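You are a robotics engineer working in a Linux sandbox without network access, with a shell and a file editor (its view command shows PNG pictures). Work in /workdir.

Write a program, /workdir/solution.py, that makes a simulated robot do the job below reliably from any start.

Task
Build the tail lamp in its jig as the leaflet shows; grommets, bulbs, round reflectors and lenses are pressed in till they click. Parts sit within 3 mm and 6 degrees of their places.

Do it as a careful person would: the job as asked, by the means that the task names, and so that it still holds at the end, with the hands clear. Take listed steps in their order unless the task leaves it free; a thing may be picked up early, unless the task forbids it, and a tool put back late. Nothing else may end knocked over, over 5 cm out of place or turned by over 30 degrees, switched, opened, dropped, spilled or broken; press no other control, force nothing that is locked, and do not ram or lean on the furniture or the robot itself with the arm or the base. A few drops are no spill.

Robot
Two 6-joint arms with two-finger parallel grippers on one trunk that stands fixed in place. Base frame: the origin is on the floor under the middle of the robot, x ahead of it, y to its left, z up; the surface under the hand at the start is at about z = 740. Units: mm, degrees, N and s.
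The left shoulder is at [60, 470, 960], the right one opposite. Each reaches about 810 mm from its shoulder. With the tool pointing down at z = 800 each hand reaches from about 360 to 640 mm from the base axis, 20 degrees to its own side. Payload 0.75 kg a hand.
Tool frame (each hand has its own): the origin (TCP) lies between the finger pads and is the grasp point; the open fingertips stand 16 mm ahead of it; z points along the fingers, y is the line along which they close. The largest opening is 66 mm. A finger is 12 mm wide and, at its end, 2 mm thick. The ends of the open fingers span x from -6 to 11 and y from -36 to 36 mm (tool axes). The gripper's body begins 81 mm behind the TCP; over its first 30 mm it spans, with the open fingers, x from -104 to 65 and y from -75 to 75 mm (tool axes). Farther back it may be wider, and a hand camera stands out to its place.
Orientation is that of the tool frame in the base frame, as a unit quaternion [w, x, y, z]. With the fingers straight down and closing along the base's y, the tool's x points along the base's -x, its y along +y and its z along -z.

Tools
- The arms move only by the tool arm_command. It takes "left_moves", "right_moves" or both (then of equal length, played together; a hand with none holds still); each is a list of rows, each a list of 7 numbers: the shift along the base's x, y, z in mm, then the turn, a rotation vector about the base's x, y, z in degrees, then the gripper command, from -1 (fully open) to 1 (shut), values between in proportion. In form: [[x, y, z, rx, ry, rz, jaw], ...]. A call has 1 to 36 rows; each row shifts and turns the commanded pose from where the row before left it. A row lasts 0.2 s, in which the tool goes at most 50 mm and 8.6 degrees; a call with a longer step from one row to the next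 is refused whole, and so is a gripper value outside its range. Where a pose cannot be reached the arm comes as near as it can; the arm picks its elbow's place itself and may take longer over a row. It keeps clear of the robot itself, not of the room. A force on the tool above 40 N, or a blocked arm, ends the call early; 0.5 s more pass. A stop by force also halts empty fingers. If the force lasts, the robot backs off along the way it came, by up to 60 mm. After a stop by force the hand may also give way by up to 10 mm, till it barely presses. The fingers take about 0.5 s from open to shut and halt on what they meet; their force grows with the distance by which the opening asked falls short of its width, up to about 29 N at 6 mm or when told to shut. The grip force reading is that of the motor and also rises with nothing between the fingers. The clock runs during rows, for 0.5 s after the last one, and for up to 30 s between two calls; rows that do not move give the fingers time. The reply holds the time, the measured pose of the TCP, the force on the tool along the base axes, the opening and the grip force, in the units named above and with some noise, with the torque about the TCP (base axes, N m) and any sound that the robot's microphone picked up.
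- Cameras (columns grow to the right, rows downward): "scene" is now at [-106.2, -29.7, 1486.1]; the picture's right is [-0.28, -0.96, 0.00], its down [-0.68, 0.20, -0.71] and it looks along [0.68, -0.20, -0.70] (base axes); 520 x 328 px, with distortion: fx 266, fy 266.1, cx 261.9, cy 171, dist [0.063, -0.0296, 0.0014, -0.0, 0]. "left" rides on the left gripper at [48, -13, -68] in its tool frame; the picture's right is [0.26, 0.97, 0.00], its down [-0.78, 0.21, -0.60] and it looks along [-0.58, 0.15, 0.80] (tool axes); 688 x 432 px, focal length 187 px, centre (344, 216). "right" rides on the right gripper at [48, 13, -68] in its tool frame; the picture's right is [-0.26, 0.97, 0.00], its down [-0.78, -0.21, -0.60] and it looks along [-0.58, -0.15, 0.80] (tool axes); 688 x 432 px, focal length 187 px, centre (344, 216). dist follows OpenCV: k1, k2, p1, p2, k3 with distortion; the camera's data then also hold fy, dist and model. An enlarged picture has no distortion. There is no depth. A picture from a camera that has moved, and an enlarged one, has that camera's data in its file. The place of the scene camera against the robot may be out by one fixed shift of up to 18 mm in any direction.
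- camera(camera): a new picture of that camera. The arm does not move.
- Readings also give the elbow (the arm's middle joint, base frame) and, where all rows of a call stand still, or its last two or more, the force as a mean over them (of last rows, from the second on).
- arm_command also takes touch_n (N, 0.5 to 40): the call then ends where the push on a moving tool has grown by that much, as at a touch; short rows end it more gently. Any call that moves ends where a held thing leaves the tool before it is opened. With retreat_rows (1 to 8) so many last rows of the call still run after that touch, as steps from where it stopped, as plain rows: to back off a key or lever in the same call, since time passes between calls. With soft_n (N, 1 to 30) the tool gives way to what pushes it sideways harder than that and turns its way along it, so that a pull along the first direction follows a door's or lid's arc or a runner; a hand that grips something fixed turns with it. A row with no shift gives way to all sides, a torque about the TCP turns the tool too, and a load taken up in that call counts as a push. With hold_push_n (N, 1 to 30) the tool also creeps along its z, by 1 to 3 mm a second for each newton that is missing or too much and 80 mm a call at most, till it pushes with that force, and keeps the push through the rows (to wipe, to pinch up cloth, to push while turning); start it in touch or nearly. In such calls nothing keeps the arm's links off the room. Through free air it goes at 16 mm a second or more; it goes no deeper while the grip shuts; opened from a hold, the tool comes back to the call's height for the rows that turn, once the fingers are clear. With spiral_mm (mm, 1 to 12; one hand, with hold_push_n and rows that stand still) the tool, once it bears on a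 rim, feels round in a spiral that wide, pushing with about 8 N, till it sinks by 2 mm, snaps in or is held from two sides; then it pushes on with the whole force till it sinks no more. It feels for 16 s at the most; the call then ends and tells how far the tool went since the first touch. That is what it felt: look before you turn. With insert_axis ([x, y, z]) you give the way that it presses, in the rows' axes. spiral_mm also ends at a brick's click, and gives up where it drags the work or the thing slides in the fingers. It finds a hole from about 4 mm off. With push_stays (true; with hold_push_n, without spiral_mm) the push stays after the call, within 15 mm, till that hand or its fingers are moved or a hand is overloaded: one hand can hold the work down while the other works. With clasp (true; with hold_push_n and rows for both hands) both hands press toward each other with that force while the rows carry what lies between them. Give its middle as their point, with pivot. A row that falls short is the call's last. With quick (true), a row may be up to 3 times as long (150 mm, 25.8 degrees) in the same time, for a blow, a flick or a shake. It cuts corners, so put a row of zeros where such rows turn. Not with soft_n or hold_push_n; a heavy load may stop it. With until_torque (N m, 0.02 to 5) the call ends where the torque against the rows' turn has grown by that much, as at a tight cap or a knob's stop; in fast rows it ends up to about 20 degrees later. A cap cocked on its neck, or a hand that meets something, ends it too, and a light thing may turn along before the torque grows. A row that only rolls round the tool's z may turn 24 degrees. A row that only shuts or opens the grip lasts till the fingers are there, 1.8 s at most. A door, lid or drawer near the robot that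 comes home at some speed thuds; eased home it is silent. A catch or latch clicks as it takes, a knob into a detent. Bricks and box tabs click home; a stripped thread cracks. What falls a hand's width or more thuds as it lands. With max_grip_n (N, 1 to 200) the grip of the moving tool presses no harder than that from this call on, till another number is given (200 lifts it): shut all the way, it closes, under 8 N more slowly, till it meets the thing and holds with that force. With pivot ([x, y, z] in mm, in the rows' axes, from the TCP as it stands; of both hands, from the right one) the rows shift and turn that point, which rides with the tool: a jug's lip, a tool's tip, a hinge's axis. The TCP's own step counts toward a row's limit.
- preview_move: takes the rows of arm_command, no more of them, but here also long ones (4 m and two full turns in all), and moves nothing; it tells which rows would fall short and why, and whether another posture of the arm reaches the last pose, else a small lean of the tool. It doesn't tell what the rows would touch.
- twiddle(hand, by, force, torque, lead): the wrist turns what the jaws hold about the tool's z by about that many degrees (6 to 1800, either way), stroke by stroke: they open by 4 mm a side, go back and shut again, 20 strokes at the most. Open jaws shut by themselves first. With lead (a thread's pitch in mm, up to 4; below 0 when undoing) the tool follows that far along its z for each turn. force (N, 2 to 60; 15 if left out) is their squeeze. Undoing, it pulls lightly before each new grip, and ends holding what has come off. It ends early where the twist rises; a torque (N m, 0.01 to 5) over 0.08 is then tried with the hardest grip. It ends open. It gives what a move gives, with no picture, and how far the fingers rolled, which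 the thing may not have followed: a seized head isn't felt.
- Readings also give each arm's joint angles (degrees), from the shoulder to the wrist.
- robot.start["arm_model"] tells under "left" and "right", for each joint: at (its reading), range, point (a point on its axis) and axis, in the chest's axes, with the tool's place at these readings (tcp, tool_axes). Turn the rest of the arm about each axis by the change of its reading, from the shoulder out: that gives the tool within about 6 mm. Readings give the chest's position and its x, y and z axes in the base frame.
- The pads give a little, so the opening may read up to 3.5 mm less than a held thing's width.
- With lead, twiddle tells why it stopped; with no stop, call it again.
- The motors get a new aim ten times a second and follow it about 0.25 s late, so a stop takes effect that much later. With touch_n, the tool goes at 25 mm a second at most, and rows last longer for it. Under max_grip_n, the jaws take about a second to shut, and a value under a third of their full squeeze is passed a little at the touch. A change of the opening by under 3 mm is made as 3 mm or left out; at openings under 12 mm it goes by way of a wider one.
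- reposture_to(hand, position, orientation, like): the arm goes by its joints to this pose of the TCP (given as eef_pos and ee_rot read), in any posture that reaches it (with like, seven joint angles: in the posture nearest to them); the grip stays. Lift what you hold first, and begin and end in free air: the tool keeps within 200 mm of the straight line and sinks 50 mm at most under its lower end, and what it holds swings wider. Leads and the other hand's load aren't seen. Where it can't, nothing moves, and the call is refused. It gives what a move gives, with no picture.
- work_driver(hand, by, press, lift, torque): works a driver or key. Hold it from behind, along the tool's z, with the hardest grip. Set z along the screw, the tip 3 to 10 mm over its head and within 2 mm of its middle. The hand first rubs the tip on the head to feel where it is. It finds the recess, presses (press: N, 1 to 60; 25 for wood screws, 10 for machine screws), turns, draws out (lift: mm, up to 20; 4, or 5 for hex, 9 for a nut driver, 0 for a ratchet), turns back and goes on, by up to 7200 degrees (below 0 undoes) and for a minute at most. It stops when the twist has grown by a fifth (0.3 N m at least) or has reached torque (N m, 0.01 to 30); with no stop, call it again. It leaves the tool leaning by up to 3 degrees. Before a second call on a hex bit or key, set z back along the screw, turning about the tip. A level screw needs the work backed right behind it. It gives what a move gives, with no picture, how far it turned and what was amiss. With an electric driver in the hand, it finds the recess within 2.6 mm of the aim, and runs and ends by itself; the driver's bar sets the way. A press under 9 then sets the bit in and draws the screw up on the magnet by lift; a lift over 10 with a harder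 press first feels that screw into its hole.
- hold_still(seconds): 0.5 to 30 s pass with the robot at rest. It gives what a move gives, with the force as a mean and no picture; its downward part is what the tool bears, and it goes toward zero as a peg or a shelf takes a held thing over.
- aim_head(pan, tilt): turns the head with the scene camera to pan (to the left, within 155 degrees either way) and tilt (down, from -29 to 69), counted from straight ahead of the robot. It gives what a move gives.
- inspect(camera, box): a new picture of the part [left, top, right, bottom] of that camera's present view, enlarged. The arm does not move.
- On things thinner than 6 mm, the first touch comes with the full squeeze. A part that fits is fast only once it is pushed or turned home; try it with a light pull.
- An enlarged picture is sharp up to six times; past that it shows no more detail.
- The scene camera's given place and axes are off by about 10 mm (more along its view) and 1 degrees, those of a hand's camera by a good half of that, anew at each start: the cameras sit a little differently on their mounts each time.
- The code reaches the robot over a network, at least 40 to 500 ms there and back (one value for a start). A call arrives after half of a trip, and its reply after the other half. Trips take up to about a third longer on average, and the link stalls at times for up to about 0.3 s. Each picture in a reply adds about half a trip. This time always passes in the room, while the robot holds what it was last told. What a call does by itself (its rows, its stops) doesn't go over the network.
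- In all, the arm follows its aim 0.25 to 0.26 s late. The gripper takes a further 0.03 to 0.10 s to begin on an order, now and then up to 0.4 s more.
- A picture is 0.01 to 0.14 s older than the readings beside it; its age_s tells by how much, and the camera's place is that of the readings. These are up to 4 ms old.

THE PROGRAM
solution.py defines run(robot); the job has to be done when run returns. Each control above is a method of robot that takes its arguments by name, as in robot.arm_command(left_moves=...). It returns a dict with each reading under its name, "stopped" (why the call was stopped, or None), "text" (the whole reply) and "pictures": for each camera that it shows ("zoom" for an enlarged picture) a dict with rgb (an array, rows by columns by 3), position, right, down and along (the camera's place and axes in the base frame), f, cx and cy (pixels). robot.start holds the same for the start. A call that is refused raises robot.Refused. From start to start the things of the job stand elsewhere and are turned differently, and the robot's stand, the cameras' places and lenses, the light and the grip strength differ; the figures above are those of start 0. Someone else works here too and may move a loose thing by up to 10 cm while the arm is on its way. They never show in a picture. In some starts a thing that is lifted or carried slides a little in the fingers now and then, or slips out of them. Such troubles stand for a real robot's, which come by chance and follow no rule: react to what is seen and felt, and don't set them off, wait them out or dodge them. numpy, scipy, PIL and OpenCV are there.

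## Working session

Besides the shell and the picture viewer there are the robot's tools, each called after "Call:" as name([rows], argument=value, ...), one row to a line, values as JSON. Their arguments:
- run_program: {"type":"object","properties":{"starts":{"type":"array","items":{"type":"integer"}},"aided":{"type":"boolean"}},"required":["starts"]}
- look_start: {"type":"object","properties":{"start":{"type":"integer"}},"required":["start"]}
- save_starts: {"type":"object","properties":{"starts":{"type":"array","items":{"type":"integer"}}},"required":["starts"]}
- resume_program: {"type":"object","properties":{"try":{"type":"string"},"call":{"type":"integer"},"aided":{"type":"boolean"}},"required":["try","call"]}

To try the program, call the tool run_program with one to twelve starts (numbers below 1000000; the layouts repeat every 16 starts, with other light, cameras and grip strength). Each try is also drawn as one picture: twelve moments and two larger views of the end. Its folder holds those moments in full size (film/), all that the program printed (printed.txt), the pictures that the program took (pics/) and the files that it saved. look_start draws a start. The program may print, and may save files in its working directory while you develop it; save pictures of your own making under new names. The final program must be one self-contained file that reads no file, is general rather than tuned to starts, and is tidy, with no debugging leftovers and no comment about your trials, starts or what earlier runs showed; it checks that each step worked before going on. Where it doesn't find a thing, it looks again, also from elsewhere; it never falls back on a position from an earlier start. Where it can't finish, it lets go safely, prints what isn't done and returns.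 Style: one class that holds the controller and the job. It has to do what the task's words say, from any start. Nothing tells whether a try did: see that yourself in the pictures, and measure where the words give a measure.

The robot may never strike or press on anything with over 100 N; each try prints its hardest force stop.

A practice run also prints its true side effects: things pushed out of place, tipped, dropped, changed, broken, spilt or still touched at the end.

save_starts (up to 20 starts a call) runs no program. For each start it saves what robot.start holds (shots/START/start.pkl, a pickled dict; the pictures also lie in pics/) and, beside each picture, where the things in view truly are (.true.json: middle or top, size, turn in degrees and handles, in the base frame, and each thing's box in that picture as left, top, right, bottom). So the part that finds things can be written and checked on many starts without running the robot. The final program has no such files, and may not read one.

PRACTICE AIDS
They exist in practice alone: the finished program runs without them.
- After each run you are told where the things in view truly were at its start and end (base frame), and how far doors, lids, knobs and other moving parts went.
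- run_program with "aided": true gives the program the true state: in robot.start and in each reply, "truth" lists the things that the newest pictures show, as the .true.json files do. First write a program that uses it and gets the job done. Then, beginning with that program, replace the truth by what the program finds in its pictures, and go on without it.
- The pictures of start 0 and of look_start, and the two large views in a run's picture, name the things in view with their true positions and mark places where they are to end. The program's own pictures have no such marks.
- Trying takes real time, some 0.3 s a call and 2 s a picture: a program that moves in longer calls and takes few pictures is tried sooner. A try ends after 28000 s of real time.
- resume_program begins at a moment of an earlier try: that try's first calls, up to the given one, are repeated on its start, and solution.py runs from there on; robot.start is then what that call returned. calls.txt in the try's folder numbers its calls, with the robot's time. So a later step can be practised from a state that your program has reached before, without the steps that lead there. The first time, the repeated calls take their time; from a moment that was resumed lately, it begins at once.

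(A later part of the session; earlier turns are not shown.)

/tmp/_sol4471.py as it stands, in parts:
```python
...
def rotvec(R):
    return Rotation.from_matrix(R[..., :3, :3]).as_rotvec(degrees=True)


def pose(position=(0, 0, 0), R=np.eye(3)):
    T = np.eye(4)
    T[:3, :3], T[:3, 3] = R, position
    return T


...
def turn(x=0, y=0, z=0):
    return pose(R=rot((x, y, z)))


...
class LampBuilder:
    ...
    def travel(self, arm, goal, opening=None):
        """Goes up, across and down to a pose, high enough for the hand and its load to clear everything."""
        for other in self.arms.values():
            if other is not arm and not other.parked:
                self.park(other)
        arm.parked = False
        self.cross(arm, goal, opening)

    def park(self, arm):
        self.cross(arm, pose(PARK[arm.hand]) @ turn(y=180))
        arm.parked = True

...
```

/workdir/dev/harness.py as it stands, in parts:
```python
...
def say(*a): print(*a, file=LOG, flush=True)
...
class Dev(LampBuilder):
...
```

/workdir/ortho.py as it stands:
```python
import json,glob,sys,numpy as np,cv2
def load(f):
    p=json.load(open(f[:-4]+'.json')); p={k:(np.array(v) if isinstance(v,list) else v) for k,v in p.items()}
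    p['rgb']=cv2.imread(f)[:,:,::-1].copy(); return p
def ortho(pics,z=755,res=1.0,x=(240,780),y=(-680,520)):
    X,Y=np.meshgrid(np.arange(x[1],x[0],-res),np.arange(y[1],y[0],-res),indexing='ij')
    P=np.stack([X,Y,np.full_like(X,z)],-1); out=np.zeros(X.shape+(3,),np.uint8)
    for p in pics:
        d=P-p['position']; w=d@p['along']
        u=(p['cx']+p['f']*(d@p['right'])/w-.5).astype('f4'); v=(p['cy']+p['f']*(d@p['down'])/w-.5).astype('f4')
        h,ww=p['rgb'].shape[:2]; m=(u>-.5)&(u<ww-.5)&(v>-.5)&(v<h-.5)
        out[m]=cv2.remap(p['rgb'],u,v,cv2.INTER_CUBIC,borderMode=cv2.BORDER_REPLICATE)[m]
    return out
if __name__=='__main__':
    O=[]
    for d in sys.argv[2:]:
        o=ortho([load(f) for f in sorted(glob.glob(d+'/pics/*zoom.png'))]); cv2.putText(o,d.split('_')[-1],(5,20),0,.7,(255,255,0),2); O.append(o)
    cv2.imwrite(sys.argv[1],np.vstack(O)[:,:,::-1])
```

```bash
cd /workdir && cat src/g_job.py; cat dev/harness.py dev/full.py dev/lg.py dev/ed.py mk.sh lg.sh all.sh
```

```text
    # ------------------------------------------------------------ looking round

    def survey(self):
        """Takes the hands out of the way and finds everything on the bench."""
        for arm in self.arms.values():
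            if not arm.parked:
                self.park(arm)
        if not self.head.aimed:
            self.reply = self.robot.aim_head(pan=0, tilt=52)
        tiles = [self.robot.inspect(camera='scene', box=[x, y, x + 104, y + 65])['pictures']['zoom']
                 for y in (106, 167) for x in (108, 200, 292, 384)]
        if not self.head.aimed:
            self.head.T, self.head.aimed = self.camera_pose(tiles[0]), True
        self.take_stock(make_view(self.head, *stitch(tiles)))

    def viewpoint(self, arm, target, azimuth, tilt, distance, slope):
        """The tool pose that has the hand's camera that far from a point, looking down on it at that slope."""
        heading = pose(target) @ turn(z=azimuth)
        eye = apply(heading @ turn(y=slope), [-distance, 0, 0])
        T = pose(eye) @ turn(z=azimuth) @ turn(y=180 - tilt) @ pose(-arm.camera.T[:3, 3])
        while inverse(arm.hand, T)[2] < 38:
            T[:2, 3] -= 10 * unit(T[:2, 3] - SHOULDER[arm.hand][:2])
        return T

    def orient(self, view, *but):
        """Places a hand's picture by the large things that it shows."""
        eye = inv(self.world(view.camera))
        shown = [(len(outline(view, thing.model.shape, eye @ self.world(thing))[0]), thing)
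                 for thing in self.known(*but) if thing.model.radius > 100 and thing.parent is not view.camera.parent]
        return [thing for count, thing in sorted(shown, key=lambda item: -item[0])[:2]
                if count > 100 and self.observe(view, thing)]

    def calibrate(self, arm):
        """Learns where the hand's camera sits by the fingers, and the arm's errors by the things on the bench."""
        landmark = self.housing if arm.hand == 'left' else self.trays[0]
        for thing, swing, tilt, opening in ((self.jig, 0, 15, 66), (landmark, 30, 0, 24), (self.jig, -35, 30, 66),
                                            (landmark, -30, 25, 66), (self.jig, 40, 10, 66)):
            target = self.middle(thing if thing.found else self.jig)
            azimuth = bearing(target - SHOULDER[arm.hand]) + swing
            self.travel(arm, self.viewpoint(arm, target, azimuth, tilt, 230, 50), opening)
            if swing in (0, 30):
                fingers = kind(finger_shape(self.opening(arm))[:2])
                view = self.look(arm, apply(self.tool(arm), [4, 0, 0]), 25 + opening / 4)
                fit = self.sighting(view, arm.tool, fingers, lambda _: [])
                if fit.score > 0.35:
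                    self.fuse(arm.camera, arm.tool, fit.T, fit.information)
            self.orient(self.look(arm))

    def loose(self, name):
        return [part for part in self.known() if part.name == name and not part.seat]

    def seek(self, name):
        """Looks for a missing part with the head camera, then from above with the hands' cameras."""
        self.survey()
        spots = [np.array([x, y, BENCH]) for x in (370, 520, 670) for y in range(-550, 551, 220)]
        home = self.middle(self.trays[name in ('housing', 'reflector', 'red lens', 'amber lens')])
        for spot in sorted(spots, key=lambda point: norm(point - home)):
            if self.loose(name):
                return
            arm = self.arms['left' if spot[1] > 0 else 'right']
            self.travel(arm, self.viewpoint(arm, spot, bearing(spot - SHOULDER[arm.hand]), 5, 300, 75), 66)
            self.orient(self.look(arm))
            view = self.look(arm, spot, 115)
            view.colours, view.scale = colour_maps(view.rgb), view.f / apply(inv(self.world(arm.camera)), spot)[2]
            view.workplace = 1 - silhouette(view, [(finger_shape(66), inv(arm.camera.T))], 4)
            self.find(view, name)
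        if not self.loose(name):
            self.mirages.clear()
            raise Setback(f'no {name} is to be seen')

    def examine(self, arm, part, azimuth):
        """Looks at a loose part from the side and finds out just how it lies."""
        centre, relief, options = self.middle(part), self.relief(), []
        for swing in (0, -30, 30, -60, 60, -100, 100):
            for tilt, slope in ((20, 42), (5, 50), (5, 65)):
                T = self.viewpoint(arm, centre, azimuth + swing, tilt, 165 + part.model.radius / 2, slope)
                eye = inv(T @ arm.camera.T)
                covered = hidden(apply(eye @ self.world(part), part.model.points[::7]),
                                 [(thing.model.shape, eye @ self.world(thing)) for thing in self.known(part)]).mean()
                options.append((min(strain(arm.hand, T), 50) + self.crowding(relief, T[None], 66)[0] + 4 * covered
                                + (swing / 70) ** 2 + slope / 50, T))
        self.travel(arm, min(options, key=lambda option: option[0])[1], 66)
        view = self.look(arm, centre, part.model.radius + 25)
        self.orient(view, part)
        if part.model.radius < 40:
            view.colours = colour_maps(view.rgb)
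            self.unexplained(view, part)
            heart = apply(self.relative(arm.camera, part)[0], part.model.shape[0].centre)
            fit = self.recognise(view, part, project(view, heart))
            if fit.score < 0.35 or fit.merit < 0.3:
                self.miss(part)
            self.adopt(view, part, fit)
        elif not self.observe(view, part, 0.4, [6, 6, 1, 1, 1, 6]):
            self.miss(part)

    def miss(self, thing):
        self.mirages.append((thing.name, self.middle(thing)))
        thing.found = False
        raise Setback(f'the {thing.name} is not where it was seen')

    # ------------------------------------------------------------ handling

    def holds(self, arm):
        return -5 < self.opening(arm) - HANDLING[arm.held.name].width < 3

    def reach_for(self, arm, thing, grasp, width):
        """Comes down on a thing till the open fingers stand round it."""

        def above(height):
            T = self.world(thing) @ grasp
            return pose(height * unit(UP - T[2, 1] * T[:3, 1])) @ T

        top = apply(self.world(thing), thing.model.points)[:, 2].max() - apply(above(0), PINCH)[2]
        self.travel(arm, above(top + 28), 66)
        self.loosen(thing, [0.5, 0.5, 0, 0, 0, 0.5])
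        if not self.observe(self.look(arm, self.middle(thing), thing.model.radius + 10), thing, 0.35, [6, 6, 0, 0, 0, 8]):
            self.miss(thing)
        arm.jaw = min(width + 9, 66)
        self.settle(arm, above(top + 9), 1.5, tries=3)
        self.settle(arm, above(0), 1.2, tries=3)

    def take(self, arm, part, grasp):
        """Grips a part, checks by their opening that the fingers have it, and lifts it."""
        self.reach_for(arm, part, grasp, HANDLING[part.name].width)
        self.grip(arm, 0, 8 if part.name == 'grommet' else 200)
        arm.held, arm.origin = part, self.world(part)
        self.attach(part, arm.tool)
        if not self.holds(arm):
            raise Setback(f'the fingers did not close on the {part.name}')
        self.loosen(part, [0.7, 1.5, 0.5, 3, 2, 3], self.tool(arm) @ pose(PINCH))
        self.lift(arm)

    def lift(self, arm, height=30):
        self.glide(arm, shift(z=height) @ self.tool(arm), rest=0)

    def let_go(self, arm, parent=None, height=38):
        """Opens the fingers a little and draws them up and away."""
        part, arm.held = arm.held, None
        self.ease(arm)
        self.attach(part, parent)
        self.loosen(part, [1, 1, 2, 4, 4, 3])
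        self.grip(arm, max(HANDLING[part.name].width, self.opening(arm)) + 6)
        self.lift(arm, height)

    def sight(self, arm, seat=None):
        """Measures the held part and its seat, or else the things round it, in one picture."""
        part, pads = arm.held, self.tool(arm) @ pose(PINCH)
        if not self.holds(arm):
            raise Setback(f'the {part.name} has slipped out')
        aim = (self.middle(part) + self.world(seat or part)[:3, 3]) / 2
        view = self.look(arm, aim, part.model.radius + 22)
        self.loosen(part, [0.3, 0.1, 0.3, 0.5, 2, 0.5], pads)
        if not self.observe(view, part, 0.3, [4, 0.5, 4, 3, 12, 3], pads):
            raise Setback(f'the {part.name} has turned in the fingers')
        if seat:
            self.loosen(seat.parent, [0.3, 0.3, 0, 0, 0, 0.15])
            if not self.observe(view, seat.parent, 0.3, [4, 4, 0.5, 0, 0, 2]) and seat.parent is self.housing:
                raise Setback('the housing is not where it was seen')
        else:
            self.orient(view)

    def put_down(self, arm, places):
        """Sets the held part down gently at the best of these places."""
        part, (W, like) = arm.held, self.release_pose(arm, places)

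        def over(height):
            return shift(z=height) @ W @ like @ inv(part.T)

        self.travel(arm, over(22))
        with suppress(Setback):
            self.sight(arm)
        self.settle(arm, over(3), 2, tries=2)
        self.push(arm, over(0), -2 * UP)
        self.let_go(arm)

    def slide_jig(self, plan):
        """Grips the jig, bears half of its weight and draws it over the bench, as hard as it takes."""
        arm, pull, done = plan.arm, 5, 0
        self.reach_for(arm, self.jig, plan.grasp, plan.width)
        self.grip(arm, 0)
        start = self.world(self.jig)
        grasp, way = inv(start) @ self.tool(arm), gap(start, plan.goal)
        length = norm(way * (1, 1, 0, 0, 0, 2))

        def place():
            heading = turn(z=bearing(self.tool(arm)[:, 1]) - bearing(grasp[:, 1]))
            return shift(*(self.pinch(arm) - apply(heading @ grasp, PINCH))[:2], BENCH) @ heading

        for _ in range(40):
            if done > length - 4 or abs(self.opening(arm) - plan.width) > 5:
                break
            force = pull * start[:3, :3] @ way[:3] / length + 15 * UP
            if not self.push(arm, nudge(start, way * min(1, (done + 8) / length)) @ grasp, force):
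                break
            before, done = done, gap(start, place()) @ (way * (1, 1, 0, 0, 0, 4)) / length
            pull = np.clip(pull + 2 - (done - before) / 4, 0, 24)
        self.assume(self.jig, place(), [6, 6, 0.2, 0.05, 0.05, 4])
        self.ease(arm)
        self.grip(arm, plan.width + 14)
        self.lift(arm, 80)
        if not self.observe(self.look(arm), self.jig) or done < length - 20:
            raise Setback('the jig did not slide to its place')

    # ------------------------------------------------------------ fitting

    def offset(self, part, seat):
        """The shift of a part from its seat, and the least turn that would bring it there."""
        S, W = self.world(seat), self.world(part)
        D = inv(S) @ W
        angle = norm(rotvec(likenesses(part.model) @ D), axis=1).min() if part.model.symmetry else lean(D)
        return W[:3, 3] - S[:3, 3], angle

    def insert(self, arm, seat):
        """Feels the held part into its seat, trying round it where it meets the rim, and pushes it down."""
        part, how, (_, like) = arm.held, HANDLING[seat.name], self.release_pose(arm, [self.world(seat)])

        def over(height, aside=(0, 0)):
            return shift(*aside, height) @ self.world(seat) @ like @ inv(part.T)

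        def height():
            return self.offset(part, seat)[0][2]

        self.travel(arm, over(how.entry + 22))
        self.sight(arm, seat)
        for attempt, aside in enumerate(SEEK):
            if attempt % 2 == 0:
                self.settle(arm, over(how.entry + 6), 2, part.T[:3, 3], 2)
                self.sight(arm, seat)
            self.settle(arm, over(how.entry + 3, aside), 1, part.T[:3, 3], 4)
            self.push(arm, over(how.entry - 1, aside), -3 * UP)
            for force in (5, 8):
                self.push(arm, over(height(), aside), -force * UP)
            if height() > how.entry - 2.2 and not self.clicked:
                continue
            aside = self.offset(part, seat)[0][:2] / 2
            for force in range(10, how.push + 1, 4):
                if self.clicked or not self.push(arm, over(height(), aside), -force * UP):
                    break
            if self.clicked:
                return
            self.ease(arm)
            self.sight(arm, seat)
            if height() < how.entry - 2.2:
                return
        raise Setback(f'the {part.name} does not go in')

    def press(self, arm, part, seat):
        """Presses on a part's top with the fingertips, harder and harder till it clicks or is down."""
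        how, heading = HANDLING[part.name], pose(R=self.tool(arm)[:3, :3])
        tip = np.array([4 - np.clip(30 * heading[2, 0], -5, 5), 0, 16])
        top = apply(self.world(part), part.model.height * UP)

        def over(z):
            return shift(*top[:2], z) @ heading @ pose(-tip)

        self.grip(arm, how.tips)
        self.settle(arm, over(top[2] + 5), 1.2, tip, 4)
        self.push(arm, over(top[2]), -4 * UP)
        for force in (10, 16, 22, 26, 30, 34) if how.clicks else (8, 12, 14):
            if self.clicked or not self.push(arm, over(apply(self.tool(arm), tip)[2]), -force * UP):
                break
        self.ease(arm)
        self.loosen(part, [0.7, 0.7, 3, 3, 3, 1])
        self.lift(arm, 25)

    def fit(self, arm, seat):
        """Puts the held part into its seat and makes sure that it is home."""
        part, how, self.clicked = arm.held, HANDLING[seat.name], False
        self.insert(arm, seat)
        self.let_go(arm, seat.parent, 30)
        for presses in range(4):
            if how.clicks and self.clicked:
                break
            view = self.look(arm, self.middle(part), part.model.radius + 25)
            self.observe(view, seat.parent)
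            seen = self.observe(view, part, 0.3, [3, 3, 4, 10, 10, 3])
            shifted, turned = self.offset(part, seat)
            if seen and norm(shifted) < 2.4 and turned < 6 and (not how.clicks or presses > 1 and shifted[2] < 1):
                break
            if not seen or presses == 3 or not how.tips or shifted[2] > how.entry or norm(shifted[:2]) > 4:
                self.attach(part, None)
                raise Setback(f'the {part.name} is not home')
            self.press(arm, part, seat)
        part.seat, seat.part = seat, part
        if how.clicks:
            self.assume(part, seat.T, np.full(6, 0.3), seat.parent)

    # ------------------------------------------------------------ the job

    def advance(self, seats):
        """Takes the handiest part for one of these seats and fits it, or puts it down for a better grasp."""
        name = seats[0].name
        if not self.loose(name):
            self.seek(name)
        plan = min((self.plan(part, seats) for part in self.loose(name)), key=lambda option: option.cost)
        part, centre = plan.part, self.middle(plan.part)
        if np.isfinite(plan.cost):
            self.examine(plan.arm, part, bearing((self.world(part) @ plan.grasp)[:, 1]) - 90)
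        else:
            hand = 'left' if centre[1] > 0 else 'right'
            self.examine(self.arms[hand], part, bearing(centre - SHOULDER[hand]))
        plan = self.plan(part, seats)
        if np.isinf(plan.cost):
            raise Setback(f'there is no way to bring the {name} to its seat')
        self.take(plan.arm, part, plan.grasp)
        if plan.stop is None:
            self.fit(plan.arm, plan.seat)
        else:
            self.put_down(plan.arm, [plan.stop])

    def clear_hands(self):
        """After a setback: sets down what a hand still holds and draws the hands up."""
        for arm in self.arms.values():
            part = arm.held
            if part and self.holds(arm):
                with suppress(Setback):
                    self.lift(arm)
                    self.put_down(arm, [arm.origin] + self.resting_places(self.relief(part), part))
            with suppress(Setback):
                if arm.held:
                    self.let_go(arm)
                    part.found = False
                elif not arm.parked:
                    self.lift(arm)

    def persist(self, step, done, tries):
        """Repeats a step till it is done, with a fresh look after every setback; tells whether it got done."""
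        look = False
        for _ in range(tries):
            if done():
                break
            try:
                if look:
                    self.survey()
                look = False
                step()
            except Setback as trouble:
                print(f'Trying again: {trouble}.')
                self.clear_hands()
                look = True
        return done()

    def prepare(self):
        """Finds the things, learns the arms' errors and brings the jig within easy reach."""
        if not self.jig.found:
            self.survey()
        if not self.jig.found:
            raise Setback('the jig is not to be seen')
        for arm in self.arms.values():
            if not arm.calibrated:
                self.calibrate(arm)
                arm.calibrated = True
        plan = self.plan_slide()
        if plan and np.isfinite(plan.cost):
            self.slide_jig(plan)
        self.ready = True

    def build(self):
        """Goes through the leaflet's steps in their order."""

        def open_seats():
            return [seat for seat in self.seats if seat.name == name and not seat.part]

        if self.persist(self.prepare, lambda: self.ready, 4):
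            for name in dict.fromkeys(seat.name for seat in self.seats):
                if not self.persist(lambda: self.advance(open_seats()), lambda: not open_seats(), 8 + 3 * len(open_seats())):
                    break
        for arm in self.arms.values():
            with suppress(Setback):
                if not arm.parked:
                    self.park(arm)
        undone = [seat.name for seat in self.seats if not seat.part]
        print('Not fitted: ' + ', '.join(undone) if undone else 'The tail lamp is built.')


def run(robot):
    LampBuilder(robot).build()


# ======================= dev harness
import pickle, time, sys, traceback, os, glob
np.set_printoptions(precision=1, suppress=True, linewidth=200)
NAMES = {'lamp jig': 'jig', 'lamp housing': 'housing', 'reflector bowl': 'bowl', 'steel collar': 'collar', 'round reflector': 'reflector', 'rubber grommet': 'grommet'}
LOG = open('dbg.txt', 'w')
def say(*a): print(*a, file=LOG, flush=True)
class Recorder:
    def __init__(s, robot): s.r = robot; s.start = robot.start; s.n = 0; s.truth = robot.start.get('truth'); s.f = open('log.pkl', 'wb'); s.put('start', {}, robot.start); s.clock = robot.start.get('clock', 0)
    def put(s, name, k, a):
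        a = dict(a); a['pictures'] = {k: dict(p, rgb=None) for k, p in (a.get('pictures') or {}).items()}; pickle.dump((name, k, a), s.f); s.f.flush()
    def __getattr__(s, name):
        def call(**k):
            a = getattr(s.r, name)(**k); s.n += 1; s.put(name, k, a); s.truth = a.get('truth') or s.truth; s.clock = a.get('clock', s.clock)
            if a.get('stopped') or a.get('heard') not in (None, 'snap'): say('!!', s.n, a.get('stopped'), a.get('heard'))
            return a
        return call
def overlay(view, items, name, crop=True):
    img = (255 * (view.rgb / 255) ** .75).astype('u1')
    for (shape, T, blk), col in zip(items, [(255, 0, 0), (0, 255, 0), (0, 255, 255)]):
        P, _, _ = outline(view, shape, T, blk, step=4); uv = (project(view, apply(T, P)) + .5).astype(int); img[uv[:, 1], uv[:, 0]] = col
    os.makedirs('o', exist_ok=True); cv2.putText(img, name, (4, 14), 0, .5, (255, 255, 0), 1); cv2.imwrite('o/' + name.split()[0] + '.jpg', img[:, :, ::-1], [1, 93])
class Dev(LampBuilder):
    def sighting(self, view, frame, model, around):
        T, H = self.relative(view.camera, frame); fit = super().sighting(view, frame, model, around); n = getattr(frame, 'name', 'fingers')
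        if view.camera is not self.head:
            say('  see', self.robot.n, n, 'sc %.2f' % fit.score, 'innov', gap(T, fit.T), 'sd', np.sqrt(np.diag(H @ self.covariance @ H.T)))
            overlay(view, [(model.shape, T, around(T)), (model.shape, fit.T, around(fit.T))], '%04d_%s%s %.2f' % (self.robot.n, n.replace(' ', ''), 'W' * os.path.exists('o/%04d_%s.jpg' % (self.robot.n, n.replace(' ', ''))), fit.score))
        return fit
    def recognise(self, view, thing, pixel):
        fit = super().recognise(view, thing, pixel)
        if view.camera is not self.head:
            T = self.relative(view.camera, thing)[0]; say('  rec', self.robot.n, thing.name, 'sc %.2f m %.2f' % (fit.score, fit.merit), 'lean %.0f' % lean(fit.world), 'moved', apply(fit.world, thing.model.centre) - self.middle(thing))
            overlay(view, [(thing.model.shape, T, []), (thing.model.shape, fit.T, [])], '%04d_R%s %.2f' % (self.robot.n, thing.name.replace(' ', ''), fit.score))
        return fit
    def take_stock(self, view):
        super().take_stock(view); eye = inv(self.world(self.head)); img = view.rgb.copy()
        B = [(x.model.shape, eye @ self.world(x)) for x in self.known()]
        for k, (m, T) in enumerate(B):
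            P, _, _ = outline(view, m, T, B[:k] + B[k + 1:], step=1.5); uv = (project(view, apply(T, P)) + .5).astype(int); img[uv[:, 1], uv[:, 0]] = [(0, 255, 0), (0, 255, 255), (255, 0, 255), (255, 255, 0)][k % 4]
        os.makedirs('o', exist_ok=True); cv2.imwrite('o/%04d_survey.jpg' % self.robot.n, img[:, :, ::-1], [1, 93]); say('survey', self.robot.n, 'missing', [x.name for x in self.things if not x.found])
    def advance(self, seats):
        self.save(); super().advance(seats)
    def plan(self, part, seats):
        p = self.last = super().plan(part, seats); return p
    def examine(self, arm, part, azimuth):
        say('EXAM', part.name, self.middle(part).round(), 'lean %.0f cost %.1f' % (lean(self.world(part)), self.last.cost), arm.hand); super().examine(arm, part, azimuth); say('  ', self.err(part))
    def take(self, arm, part, grasp):
        p = self.last; T = self.world(part) @ grasp
        say('TAKE', part.name, arm.hand, 'cost %.1f gtilt %.0f slant %.0f' % (p.cost, np.degrees(np.arctan2(-grasp[2, 0], -grasp[2, 2])), 180 - lean(T)), 'seat', p.seat.T[:2, 3], 'stop', None if p.stop is None else (p.stop[:3, 3].round(), round(lean(p.stop))))
        super().take(arm, part, grasp)
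    def grip(self, arm, opening, force=200):
        super().grip(arm, opening, force)
        if opening == 0: say('  grip', self.robot.n, self.opening(arm), self.reply[arm.hand + '_gripper_force'])
    def fit(self, arm, seat):
        self.cur = arm.held, seat; t = self.robot.clock; self.tries = 0
        try: super().fit(arm, seat); say('DONE', seat.name, 'tries', self.tries, 'C' * self.clicked, 't=%.0f' % self.robot.clock)
        finally: self.cur = None
    def press(self, arm, part, seat):
        d, a = self.offset(part, seat); say('PRESS', self.robot.n, d, '%.1f' % a); self.cur = None; super().press(arm, part, seat)
    def push(self, arm, T, force, rows=3):
        cur = getattr(self, 'cur', None)
        if cur and force[2] == -3: self.tries += 1; say('  hover', self.robot.n, self.offset(*cur)[0])
        r = super().push(arm, T, force, rows); d, a = self.offset(*cur) if cur else (self.pinch(arm), 0)
        say('  F%.0f' % norm(force), self.robot.n, d, '%.1f' % a, np.round(self.reply[arm.hand + '_ft_force']), self.opening(arm), 'C' * self.clicked); return r
    def clear_hands(self):
        say('SETBACK', self.robot.n, sys.exc_info()[1]); super().clear_hands()
    def err(self, thing):
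        c = [t for t in self.robot.truth or [] if NAMES.get(t['name'], t['name']) == thing.name]
        if not c: return '?'
        t = min(c, key=lambda t: norm(self.middle(thing) - t['centre'])); W = self.world(thing)
        return '%s est-true %s yaw %.1f/%s tilt %.1f/%s' % (thing.name, self.middle(thing) - t['centre'], bearing(W[:, 0]), t.get('yaw'), lean(W), t.get('tilt'))
    def save(self):
        d = dict(self.__dict__); d.pop('robot'); d.pop('grasps'); d.pop('last', 0); d['reply'] = {k: x for k, x in self.reply.items() if k != 'pictures'}
        os.makedirs('st', exist_ok=True); pickle.dump(d, open('st/%d.pkl' % self.robot.n, 'wb')); say('STATE', self.robot.n, 't=%.0f' % self.robot.clock)
    @classmethod
    def load(cls, r, name, n):
        b = cls.__new__(cls); b.__dict__.update(pickle.load(open(f'/workdir/runs/{name}/st/{n}.pkl', 'rb'))); b.robot = r; r.n = n
        b.grasps = {name: grasps(name) for name in HANDLING}
        for t in b.things: t.model = KINDS[t.name]
        return b
    def state(self, arm, tag=''):
        h = arm.hand; say(' ', tag, self.robot.n, 'pinch', self.pinch(arm), 'F', self.reply[h + '_ft_force'], 'open', self.opening(arm), self.reply[h + '_gripper_force'])
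    def snap(self, arm, point, radius=45):
        whole = dict(f=266, cx=262, cy=171); c = apply(inv(self.world(self.head)), point); u = np.array([262, 171]) + 266 * c[:2] / c[2]
        self.robot.inspect(camera='scene', box=np.r_[u - (70, 44), u + (70, 44)].round().astype(int).tolist())
def run(robot):
    r = Recorder(robot)
    try: main(r)
    except Exception: traceback.print_exc(file=sys.stdout); traceback.print_exc(file=LOG)
def main(r):
    b=Dev(r); b.build(); b.save(); b.snap(None,b.middle(b.housing)); import resource; u=resource.getrusage(0); say('END cpu %.0f rss %d'%(u.ru_utime,u.ru_maxrss/1e3))
# lg.py RUN START [from to] [v]: compact log
import sys,re
a=sys.argv; lo,hi=(int(a[3]),int(a[4])) if len(a)>4 else (0,1e9); v='v' in a[3:]; n=0; out=''
for l in open(f'/workdir/runs/{a[1]}_start{a[2]}/dbg.txt'):
    l=re.sub(r' sd \[.*','',l.strip()); l=re.sub(r' +',' ',l).replace('[ ','[').replace(' ]',']'); l=re.sub(r'(\d)\.([ \]])',r'\1\2',l).replace('-0 ','0 ').replace('-0]','0]').replace('innov ','').replace('array','')
    m=re.match(r'(see|rec|grip|hover|F\d+|SETBACK|STATE|survey|PRESS|!!) (\d+)',l); n=int(m.group(2)) if m else n
    if not lo<=n<=hi or l=='?' or (l.startswith('see') and not v): continue
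    if l.startswith('STATE'): out+='\n@%d'%n; continue
    if re.match(r'F\d',l):
        m=re.match(r'(F\d+) \d+ (\[.*?\]) (\S+) (\[.*?\]) (\S+) ?(C?)',l); l=m.group(1)+m.group(2)+(m.group(3)+m.group(4)+m.group(5) if v else '')+m.group(6)
    out+=('\n' if re.match('TAKE|SETBACK|PRESS|hover|!!|END|Trace|File',l) else ' ')+l[:170]
print(out)
def sub(f,*pairs):
    f='/workdir/src/'+f+'.py' if '/' not in f else f; s=open(f).read()
    for a,b in zip(pairs[::2],pairs[1::2]):
        assert s.count(a)==1,(s.count(a),a); s=s.replace(a,b)
    open(f,'w').write(s)
def redef(f,text,name=None):
    """replace function(s) by name"""
    import re
    f='/workdir/src/'+f+'.py'; s=open(f).read(); text=text.strip('\n')
    ind=re.match(r' *',text).group(); name=name or re.search(r"def (\w+)",text).group(1)
    m=re.search(r'^(%s@staticmethod\n)?%sdef %s\(.*\n(?:(?:%s .*)?\n)*'%(ind,ind,name,ind),s,re.M); assert m,name
    tail=len(m.group())-len(m.group().rstrip('\n'))
    open(f,'w').write(s[:m.start()]+text+'\n'*tail+s[m.end():])
#!/bin/bash
cd /workdir; if [ -n "$1" ]; then cat src/*.py dev/harness.py "$@" > solution.py; else cat src/*.py > solution.py; fi; python3 -m py_compile solution.py; wc -l solution.py
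#!/bin/bash
# compact log: lg.sh RUN START [width]
sed -E 's/ sd \[.*//; s/ +/ /g; s/\[ /[/g; s/ \]/]/g; s/([0-9]\.[0-9]{2})[0-9]+/\1/g' /workdir/runs/$1_start$2/dbg.txt | cut -c1-${3:-150}
#!/bin/bash
cd /workdir; python3 $1 0 1 2 3 4 5 6 7 > /tmp/a.txt 2>&1 & python3 $1 8 9 10 11 12 13 14 15 > /tmp/b.txt 2>&1; wait; cat /tmp/a.txt /tmp/b.txt | sed -E 's/ +/ /g; s/\[ /[/g; s/\.? ?\]/]/g; s/\. / /g'
```

View /workdir/start0/pics/000_scene.png

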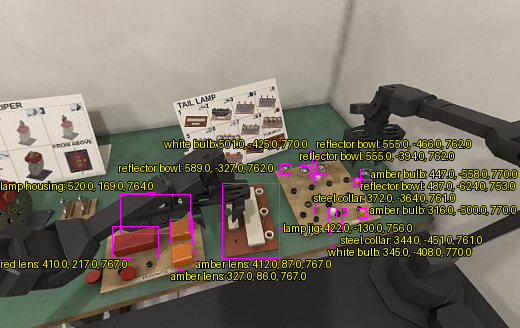

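```bash
cd /workdir && ls runs/021_start2 runs/021_start2/o | head -60; cat dev/t6.py dev/t4.py dev/base.py dev/calls.py; df -h . | tail -1
```

```text
runs/021_start2:
calls.txt
dbg.txt
film
film.png
log.pkl
o
pics
printed.txt
solution.py
st

runs/021_start2/o:
0011_survey.jpg
0013_fingers.jpg
0014_bulbtray.jpg
0014_jig.jpg
0016_fingers.jpg
0017_housing.jpg
0019_bulbtray.jpg
0019_jig.jpg
0021_bulbtray.jpg
0021_housing.jpg
0023_housing.jpg
0023_jig.jpg
0026_fingers.jpg
0027_jig.jpg
0027_lenstray.jpg
0029_fingers.jpg
0030_bulbtray.jpg
0030_jig.jpg
0032_housing.jpg
0032_jig.jpg
0034_bulbtray.jpg
0036_jig.jpg
0036_lenstray.jpg
0038_jig.jpg
0038_jigW.jpg
0049_jig.jpg
0052_bulbtray.jpg
0052_housing.jpg
0052_housingW.jpg
0052_jig.jpg
0054_housing.jpg
0054_housingW.jpg
0063_housing.jpg
0063_housingW.jpg
0063_jig.jpg
0063_jigW.jpg
0066_housing.jpg
0066_housingW.jpg
0066_jig.jpg
0066_jigW.jpg
0076_housing.jpg
0076_housingW.jpg
0076_jig.jpg
0076_jigW.jpg
0080_housing.jpg
0080_housingW.jpg
0080_jig.jpg
exec(open('dev/base.py').read())
def state(i):
    b=LampBuilder(Record(start=pickle.load(open(f'shots/{i}/start.pkl','rb')))); g=b.grasps; b.__dict__.update(pickle.load(open(f'v/state{i}.pkl','rb'))); b.grasps=g; [setattr(t,'model',KINDS[t.name]) for t in b.things]; return b
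def tiltof(G): return np.degrees(np.arctan2(-G[2,0],-G[2,2]))
def why(b,part,s):
    r=b.relief(part); flat=[x*0+700 for x in r]; f=lambda r,W,fit=False:b.place_costs(r,part.name,W,fit).min((1,2)).round(1)
    return '\n    %s at %s lean %d: take %s free %s | seat %s %s free %s | places %d'%(part.name,b.middle(part).round(),lean(b.world(part)),f(r,b.world(part)),f(flat,b.world(part)),s.T[:2,3],f(r,b.world(s),True),f(flat,b.world(s),True),len(b.resting_places(r,part)))
if __name__=='__main__':
  for i in map(int,sys.argv[1:]):
    b=state(i); t0=time.time(); out=[]
    p=b.plan_slide()
    if p: out.append('JIG %s y%d'%(apply(p.goal,[0,0,0])[:2].round(),bearing(p.goal[:,0]))); b.jig.T=p.goal
    for s in b.seats:
        S=[x for x in b.seats if x.name==s.name and not x.part]
        c=[b.plan(p,S) for p in b.loose(s.name)]
        if not c: out.append(s.name+'?'); continue
        p=min(c,key=lambda p:p.cost); s=p.seat
        if p.cost>3.5: out.append(why(b,p.part,s)+' => %s%d%s/%.1f'%(p.arm.hand[0].upper(),tiltof(p.grasp),'*%d'%lean(p.stop) if p.stop is not None else '',p.cost))
        p.part.T,p.part.parent,p.part.seat,s.part=s.T,s.parent,s,p.part
    print(i,*out,flush=True)
exec(open('dev/base.py').read())
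N={'lamp jig':'jig','lamp housing':'housing','reflector bowl':'bowl','steel collar':'collar','round reflector':'reflector'}
for i in map(int,sys.argv[1:]):
    tiles,tr=oldsurvey(i); b=LampBuilder(Record(start=pickle.load(open(f'shots/{i}/start.pkl','rb')))); b.head.T=campose(tiles[0]); t0=time.time()
    v=make_view(b.head,*stitch(tiles)); b.take_stock(v)
    j=tr[0]; b.fuse(None,b.jig,pose(j['centre'])@turn(z=j['yaw'])@pose(-b.jig.model.centre),np.diag([4,4,0,0,0,4.]))
    out=[]
    for t in tr:
        n=N.get(t['name'],t['name']); c=[x for x in b.known() if x.name==n]
        if n not in KINDS or not c: continue
        x=min(c,key=lambda x:norm(b.middle(x)-t['centre'])); W=b.world(x); P=apply(W,x.model.points); d=b.middle(x)-t['centre']; dt=lean(W)-t['tilt']
        s=x.model.symmetry; dy=((bearing(W[:,0])-t['yaw']+180/s)%(360/s)-180/s) if s and t['tilt']<10 else 0
        if norm(d)>8 or abs(dt)>8 or abs(dy)>8: out.append('%s%s d%s tilt %d/%d dy %d sc %.2f'%(n,t['centre'][:2],d.round(),lean(W),t['tilt'],dy,x.fit.score))
    print(i,'%.0fs'%(time.time()-t0),'missing',[x.name for x in b.things if not x.found],'low',['%s %.2f %.2f'%(x.name,x.fit.score,x.fit.merit) for x in b.known() if x.fit.merit<.55],*['\n    '+o for o in out],flush=True)
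    eye=inv(b.head.T); im=draw(v,[(x.model.shape,eye@b.world(x)) for x in b.known()],step=1.5,gamma=1)
    for x in b.known(): cv2.putText(im,'%s%d/%d'%(x.name[:1],100*x.fit.score,lean(x.T)),tuple(project(v,apply(eye,b.middle(x))).astype(int)+[12,-12]),0,.42,(0,0,255),1)
    cv2.imwrite(f'v/s{i}.png',im[:,:,::-1]); b.robot=None; b.reply={k:x for k,x in b.reply.items() if k!='pictures'}; pickle.dump(b.__dict__,open(f'v/state{i}.pkl','wb'))
import sys,glob,json,pickle,time,os
os.environ.setdefault('OMP_NUM_THREADS','1'); os.environ.setdefault('OPENBLAS_NUM_THREADS','1')
open('/tmp/_sol%d.py'%os.getpid(),'w').write(SRC:=''.join(open(f).read() for f in sorted(glob.glob('/workdir/src/*.py'))))
exec(compile(SRC,'/tmp/_sol%d.py'%os.getpid(),'exec'))
sys.path.insert(0,'/workdir')
from ortho import load
np.set_printoptions(precision=2,suppress=True,linewidth=170)
def campose(p):
    U,_,Vt=np.linalg.svd(np.c_[p['right'],p['down'],p['along']]); return pose(p['position'],U@Vt)
def oldsurvey(i):
    d=glob.glob(f'/workdir/runs/00[567]_start{i}')[0]
    return [load(f) for f in sorted(glob.glob(d+'/pics/*zoom.png'))],pickle.load(open(d+'/truth.pkl','rb'))
def draw(view,bodies,sc=1,img=None,step=3,gamma=.75):
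    img=cv2.resize((255*(view.rgb/255)**gamma).astype('u1'),None,fx=sc,fy=sc,interpolation=cv2.INTER_CUBIC) if img is None else img
    cols=[(0,255,0),(0,255,255),(255,0,255),(255,255,0)]
    for k,(m,T) in enumerate(bodies):
        P,D,_=outline(view,m,T,bodies[:k]+bodies[k+1:],step=step/sc)
        uv=((project(view,apply(T,P))+.5)*sc).astype(int); img[uv[:,1],uv[:,0]]=cols[k%4]
    return img
def sheet(I,cols,name='v/a.png',sc=1):
    I=[cv2.resize(i,None,fx=sc,fy=sc,interpolation=cv2.INTER_AREA) for i in I]
    h=max(i.shape[0] for i in I); w=max(i.shape[1] for i in I); M=np.zeros((-(-len(I)//cols)*h,cols*w,3),'u1')
    for k,i in enumerate(I): M[k//cols*h:k//cols*h+i.shape[0],k%cols*w:k%cols*w+i.shape[1]]=i
    cv2.imwrite(name,M[:,:,::-1])
def readlog(name):
    f=open(f'/workdir/runs/{name}/log.pkl','rb'); L=[]
    while True:
        try: L.append(pickle.load(f))
        except Exception: return L
def readpose(a,h):
    w,x,y,z=a[h+'_ee_rot']; return pose(a[h+'_eef_pos'],Rotation.from_quat([x,y,z,w]).as_matrix())
exec(open('dev/base.py').read())
np.set_printoptions(precision=1)
L=readlog(f'{sys.argv[1]}_start{sys.argv[2]}')
for i in range(int(sys.argv[3]),int(sys.argv[4])+1):
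    n,k,a=L[i]
    if n!='arm_command': print(i,n); continue
    h='left' if 'left_moves' in k else 'right'; R=np.array(k[h+'_moves'])
    print(i,h[0],'t%.1f'%a['clock'],len(R),R[:,:3].sum(0),'jaw %.0f'%((1-R[-1,6])*33),k.get('max_grip_n',''),'->',np.array(a[h+'_eef_pos']),'F',np.round(a[h+'_ft_force']),'op',a[h+'_opening'],a[h+'_gripper_force'],a['stopped'] or '',a.get('heard',''))
    if len(sys.argv)>5: print(R[:,:6].cumsum(0).round().astype(int).tolist(),a[h+'_joint angles'])
/dev/vda        252G  3.3G   78G   5% /
```

View /workdir/runs/021_start8/o/0011_survey.jpg

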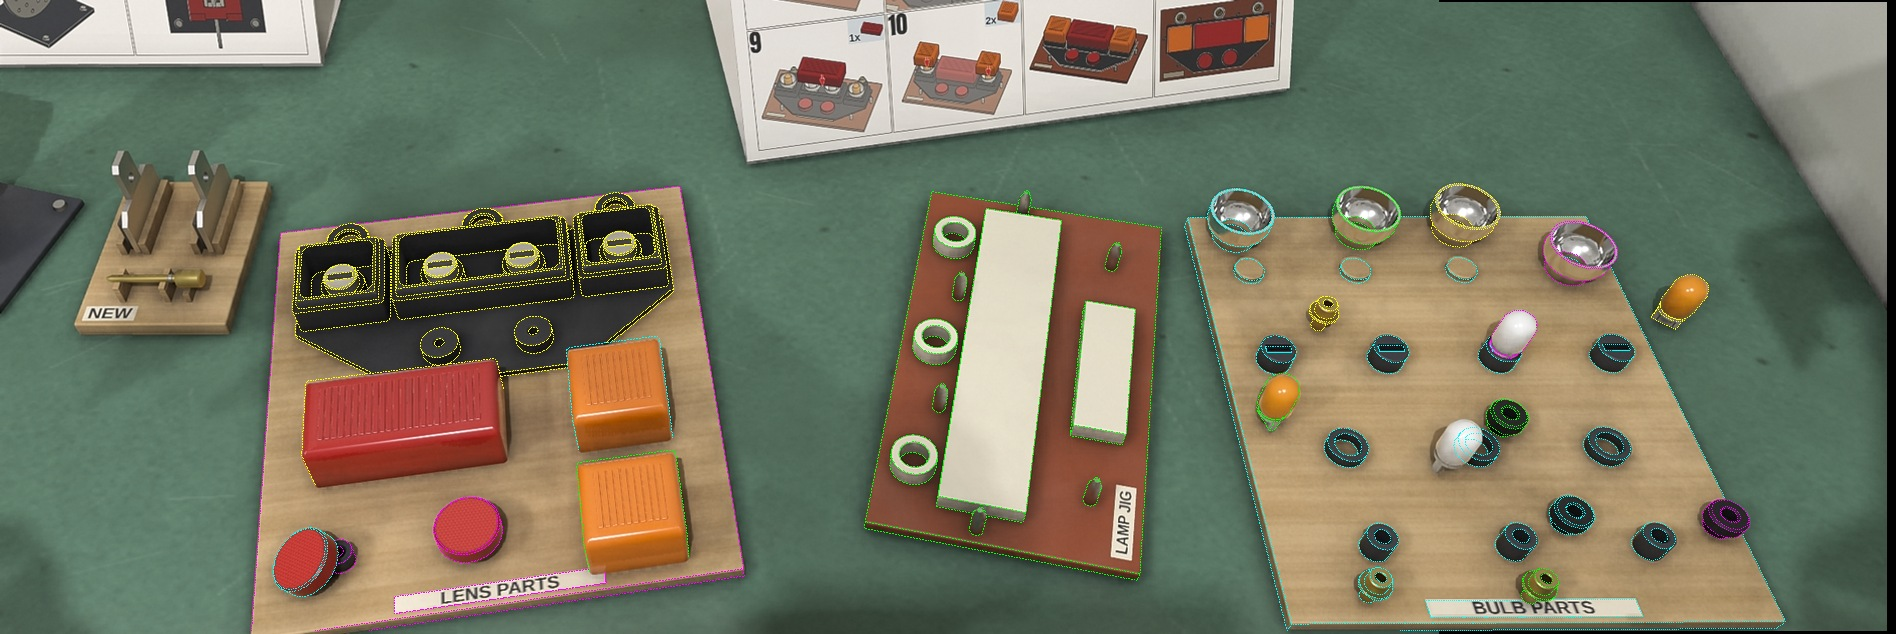

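```bash
cd /workdir && python3 dev/lg.py 021 8 | cut -c1-420 | head -70
```

```text
 survey 11 missing ['white bulb'] grip 41 51.9 33.3 F16[405.5 -138.2 754.4] F16[390.1 -118.2 755.6] F15[392.4 -114.5 755.1] F15[392.8 -113.7 754.9] F16[392.4 -111.3 755.3] F16[391.9 -107.9 755.4] F17[387.6 -96.4 756] F16[384.1 -88.3 756.2] F16[382.6 -80.8 756.4] F16[381.9 -77.4 756.5] F16[379.8 -71 756.8] F16[377.8 -64.9 757.2] F16[375.6 -58.5 757.2] F16[372.2 -52 757.3]
@59 EXAM housing [486 193 762] lean 0 cost 0.7 left housing est-true [-3.9 1.6 -0.3] yaw -81.0/-81.0 tilt 0.2/0
TAKE housing left cost 0.7 gtilt 23 slant 22 seat [0 0] stop None grip 71 55.4 32.7
hover 79 [-0.3 -0.8 14.7] F3[-1.9 1 7.4] F5[-1.6 0.9 4.7] F8[-1.3 0.6 4.4] F10[-1.4 0.6 4.2] DONE housing tries 1 t=193
@89 EXAM grommet [374 -449 757] lean 0 cost 0.2 right rec 92 grommet sc 0.76 m 1.09 lean 0 moved [0.3 -0.4 -0.1]
TAKE grommet right cost -0.0 gtilt 15 slant 15 seat [92 48] stop None grip 101 19.6 6.5
hover 110 [-0.6 0 11.2] F3[1.3 -0.6 4] F5[0.7 -0.8 4.1] F8[0.7 0 1.3] F10[0.6 -0.2 -1.9]
SETBACK 116 the grommet has turned in the fingers F2[471.5 -224 748.8] survey 135 missing ['white bulb']
@135 EXAM grommet [473 -224 748] lean 1 cost 0.3 right rec 137 grommet sc 0.71 m 1.07 lean 1 moved [-1 -0.3 0.1]
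TAKE grommet right cost -0.0 gtilt 15 slant 14 seat [92 48] stop None grip 143 19.6 5.4
hover 152 [-0.4 -0.5 9.3] F3[-1.7 -0.5 4.2] F5[-0.5 -0.3 3.7] F8[0 -0.6 1.5] F10[-0.4 -1.7 -0.7]
PRESS 162 [-0.2 -2.8 4.5] 28.3 F4[490.2 -0.9 784.6] F10[490 -1.4 785] F16[490 -1.4 784.5] F22[489.7 -1.8 784.6] F26[489.6 -2 784.3] F30[489.6 -2 784.3] F34[489.5 -2.3 784.4]
PRESS 176 [0.1 -3.2 4.7] 29.8 F4[487.5 -2.8 789.5] F10[486.6 -6 787.6] F16[486.6 -6.5 787.3] F22[486.8 -5.7 786.1] F26[483.6 -7.5 780] F30[484 -7.7 779.4]C DONE grommet tries 1 C t=374
@189 EXAM grommet [303 -554 757] lean 1 cost 0.3 right rec 191 grommet sc 0.71 m 1.11 lean 0 moved [0.3 0.3 0.3]
TAKE grommet right cost 0.3 gtilt -7 slant 7 seat [0 48] stop None grip 200 0.0 20.5
SETBACK 200 the fingers did not close on the grommet survey 212 missing ['white bulb']
@212 EXAM grommet [302 -554 757] lean 1 cost 0.3 right rec 214 grommet sc 0.69 m 1.09 lean 0 moved [0.5 0 0]
TAKE grommet right cost 0.3 gtilt -7 slant 7 seat [0 48] stop None grip 223 19.4 7.0
hover 233 [-0.1 1.5 12.3] F3[1.1 -0.2 5.7] F5[-0.3 -1.2 3.9] F8[-0.1 -1.3 1.7] F10[0.3 -1.4 0.5]
PRESS 243 [-0.1 -0.1 1.1] 0.2 F4[395.9 -3.4 782.7] F10[396 -3.9 782.7] F16[395.8 -4 782.7] F22[395.7 -4.3 782.2] F26[395.6 -3.9 781.7]C DONE grommet tries 1 C t=486
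@252 EXAM grommet [306 -465 757] lean 1 cost 0.4 right rec 254 grommet sc 0.72 m 1.13 lean 0 moved [0.5 -0.1 -0.1]
TAKE grommet right cost 0.4 gtilt -7 slant 7 seat [-92 48] stop None grip 259 19.1 6.3
hover 267 [-0.1 0.4 11] F3[0 -0.2 5.7] F5[-0.4 -1.2 2.1] F8[-0.2 -0.8 1.8] F10[-0.2 -0.7 1.7]
PRESS 277 [0.1 0.1 1.2] 0.1 F4[304.2 -3.2 782.7] F10[304.3 -3.2 782.5] F16[304.6 -3.7 782] F22[304.3 -3.3 781.4]C DONE grommet tries 1 C t=541
@286 EXAM collar [454 -356 762] lean 1 cost 0.4 right rec 288 collar sc 0.59 m 0.84 lean 0 moved [-0.2 -0.4 -0.7] collar est-true [-3 0.9 -0.2] yaw 1.3/-179.0 tilt 0.2/0
TAKE collar right cost -0.0 gtilt 7 slant 7 seat [0 48] stop None grip 294 16.5 33.0
SETBACK 294 the fingers did not close on the collar survey 306 missing ['white bulb']
@306 EXAM collar [456 -356 761] lean 1 cost 0.4 right rec 308 collar sc 0.57 m 0.83 lean 1 moved [-0.8 0.1 0] collar est-true [-3 1.4 -0.2] yaw -1.4/-173.0 tilt 0.5/0
TAKE collar right cost -0.0 gtilt 7 slant 7 seat [0 48] stop None grip 316 11.4 32.8
hover 325 [0.2 0.4 17.6] F3[0.1 0.7 10.4] F5[0.1 0.6 8.2] F8[0.1 0.6 5.6] F10[0.1 0.5 4.3] F14[0.1 0.6 4.3]
PRESS 336 [0.4 1 3] 5.5 F4[394.7 -10 791.4] F8[395 -9.8 791.3] F12[394.9 -9.9 791.3] F14[395.1 -9.8 791.3]
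PRESS 345 [0.6 1 2.5] 5.3 F4[395.4 -9 791.3] F8[395.4 -9 791.3] F12[395.5 -8.9 791.2] F14[395.5 -9 791.2] DONE collar tries 1 t=663
@354 EXAM collar [259 -336 761] lean 0 cost 0.4 right rec 356 collar sc 0.11 m -0.16 lean 108 moved [7.7 -3.8 -2.2]
SETBACK 356 the collar is not where it was seen survey 366 missing ['white bulb']
@366 EXAM collar [258 -428 761] lean 0 cost 1.5 right rec 368 collar sc 0.69 m 0.97 lean 0 moved [0.1 -0.2 -0.1] collar est-true [-2.1 0.6 -0.1] yaw -1.5/-22.0 tilt 0.1/0
TAKE collar right cost 0.6 gtilt -22 slant 22 seat [92 48] stop None grip 377 11.9 32.8
hover 386 [-0.5 0.5 17.8] F3[0 -1 13] F5[-0.1 -1.5 9.6] F8[-0.2 -1.9 3.7] F10[0.1 -1.8 1.2] F14[0.3 -2 1] DONE collar tries 1 t=743
@397 EXAM collar [272 -398 757] lean 71 cost 1.8 right rec 399 collar sc 0.64 m 0.67 lean 68 moved [0.2 -0.5 0.1] collar est-true [-2 0.3 -0.2] yaw -165.9/67.0 tilt 68.3/70
TAKE collar right cost 1.6 gtilt 30 slant 38 seat [-92 48] stop None grip 408 0.0 26.0
SETBACK 408 the fingers did not close on the collar survey 420 missing ['white bulb']
@420 EXAM collar [272 -398 757] lean 70 cost 1.9 right rec 422 collar sc 0.64 m 0.70 lean 68 moved [0.6 -0.4 0.2] collar est-true [-1.8 0.3 -0.3] yaw -165.0/67.0 tilt 68.2/70
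TAKE collar right cost 1.5 gtilt 30 slant 38 seat [-92 48] stop None grip 431 0.0 25.7
SETBACK 431 the fingers did not close on the collar survey 443 missing ['white bulb']
@443 EXAM collar [272 -398 757] lean 70 cost 1.8 right rec 445 collar sc 0.63 m 0.63 lean 69 moved [0.3 -0.5 0.1] collar est-true [-1.9 0.1 -0.3] yaw -163.6/67.0 tilt 68.7/70
TAKE collar right cost 1.8 gtilt 30 slant 39 seat [-92 48] stop None grip 454 0.0 25.2
SETBACK 454 the fingers did not close on the collar survey 466 missing ['white bulb']
@466 EXAM collar [272 -398 757] lean 70 cost 1.8 right rec 468 collar sc 0.63 m 0.63 lean 68 moved [0.3 -0.5 0.1] collar est-true [-2 0.2 -0.2] yaw -164.3/67.0 tilt 68.4/70
TAKE collar right cost 1.5 gtilt 30 slant 38 seat [-92 48] stop None grip 477 0.0 25.6
SETBACK 477 the fingers did not close on the collar survey 489 missing ['white bulb']
@489 EXAM collar [272 -398 757] lean 70 cost 1.8 right rec 491 collar sc 0.65 m 0.69 lean 68 moved [0.5 -0.6 0.2] collar est-true [-1.8 0.2 -0.3] yaw -162.2/67.0 tilt 68.5/70
TAKE collar right cost 1.6 gtilt 30 slant 39 seat [-92 48] stop None grip 500 0.0 25.7
SETBACK 500 the fingers did not close on the collar survey 512 missing ['white bulb']
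@512 EXAM collar [272 -398 757] lean 70 cost 1.6 right rec 514 collar sc 0.64 m 0.62 lean 68 moved [0.4 -0.8 0.2] collar est-true [-2.1 -0.1 -0.2] yaw -165.8/67.0 tilt 68.3/70
TAKE collar right cost 1.6 gtilt 30 slant 38 seat [-92 48] stop None grip 523 0.0 25.9
SETBACK 523 the fingers did not close on the collar survey 535 missing ['white bulb']
@535 EXAM collar [272 -398 757] lean 70 cost 1.8 right rec 537 collar sc 0.64 m 0.64 lean 68 moved [0.3 -1.1 0.1] collar est-true [-2.1 -0.4 -0.2] yaw -166.9/67.0 tilt 68.4/70
TAKE collar right cost 1.8 gtilt 30 slant 39 seat [-92 48] stop None grip 546 0.0 23.7
SETBACK 546 the fingers did not close on the collar survey 558 missing ['white bulb']
@558 EXAM collar [272 -398 757] lean 70 cost 1.8 right rec 560 collar sc 0.64 m 0.68 lean 69 moved [0.4 -0.4 0.1] collar est-true [-2.1 0.2 -0.3] yaw -163.8/67.0 tilt 68.9/70
TAKE collar right cost 1.8 gtilt 30 slant 39 seat [-92 48] stop None grip 569 0.0 25.2
SETBACK 569 the fingers did not close on the collar survey 581 missing ['white bulb']
@581 EXAM collar [272 -399 757] lean 71 cost 1.8 right rec 583 collar sc 0.66 m 0.68 lean 69 moved [0.5 -0.9 0.1] collar est-true [-1.9 0.7 0.6] yaw -164.7/66.0 tilt 68.7/71
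TAKE collar right cost 1.6 gtilt 30 slant 39 seat [-92 48] stop None grip 592 0.0 26.2
SETBACK 592 the fingers did not close on the collar survey 604 missing ['white bulb']
@604 EXAM collar [274 -405 758] lean 62 cost 2.1 right rec 606 collar sc 0.56 m 0.44 lean 68 moved [1.7 -2.2 -0.8] collar est-true [-1.8 0.3 -0.2] yaw -139.4/70.0 tilt 68.4/70
TAKE collar right cost 2.5 gtilt 30 slant 39 seat [-92 48] stop None grip 615 0.0 26.0
SETBACK 615 the fingers did not close on the collar survey 627 missing ['white bulb']
@627 EXAM collar [275 -406 757] lean 69 cost 2.5 right
!! 628 stopped in row 5 (right hand): the arm was blocked (hand on something outside); the commanded pose is now the measured one None
SETBACK 628 the right arm was stopped: stopped in row 5 (right hand): the arm was blocked (hand on something outside); the commanded pose is now the measured one survey 638 missing ['white bulb']
```

```bash
cd /workdir && cat > dev/x6.py <<'E'
def main(r):
    b=Dev(r); rng=np.random.default_rng(0); out=[]
    for arm in b.arms.values(): b.park(arm)
    for hand,s in (('right',-1),('left',1)):
        arm=b.arms[hand]; b.travel(arm,pose([420,s*400,900])@turn(y=180))
        for k in range(260 if s<0 else 60):
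            y=s*rng.uniform(-100,680); z=rng.uniform(765,830); az=np.degrees(np.arctan2(y-s*470,200))*0.6+rng.uniform(-100,100)
            T=pose([430,y,z])@turn(z=az)@turn(y=180-rng.uniform(-45,45)*(k%3>0))
            rv=rotvec(T@inv(arm.aim)); rows=[[*(T[:3,3]-arm.aim[:3,3]).tolist(),*rv.tolist(),0.3]]+[[-10,0,0,0,0,0,0.3]]*28
            a=r.r.preview_move(**{hand+'_moves':rows}); out.append((hand,T,{k:v for k,v in a.items() if k!='pictures'}))
            if k<2: say(out[-1])
    pickle.dump(out,open('P.pkl','wb'))
E
./mk.sh dev/x6.py
```

```text
1727 solution.py
```

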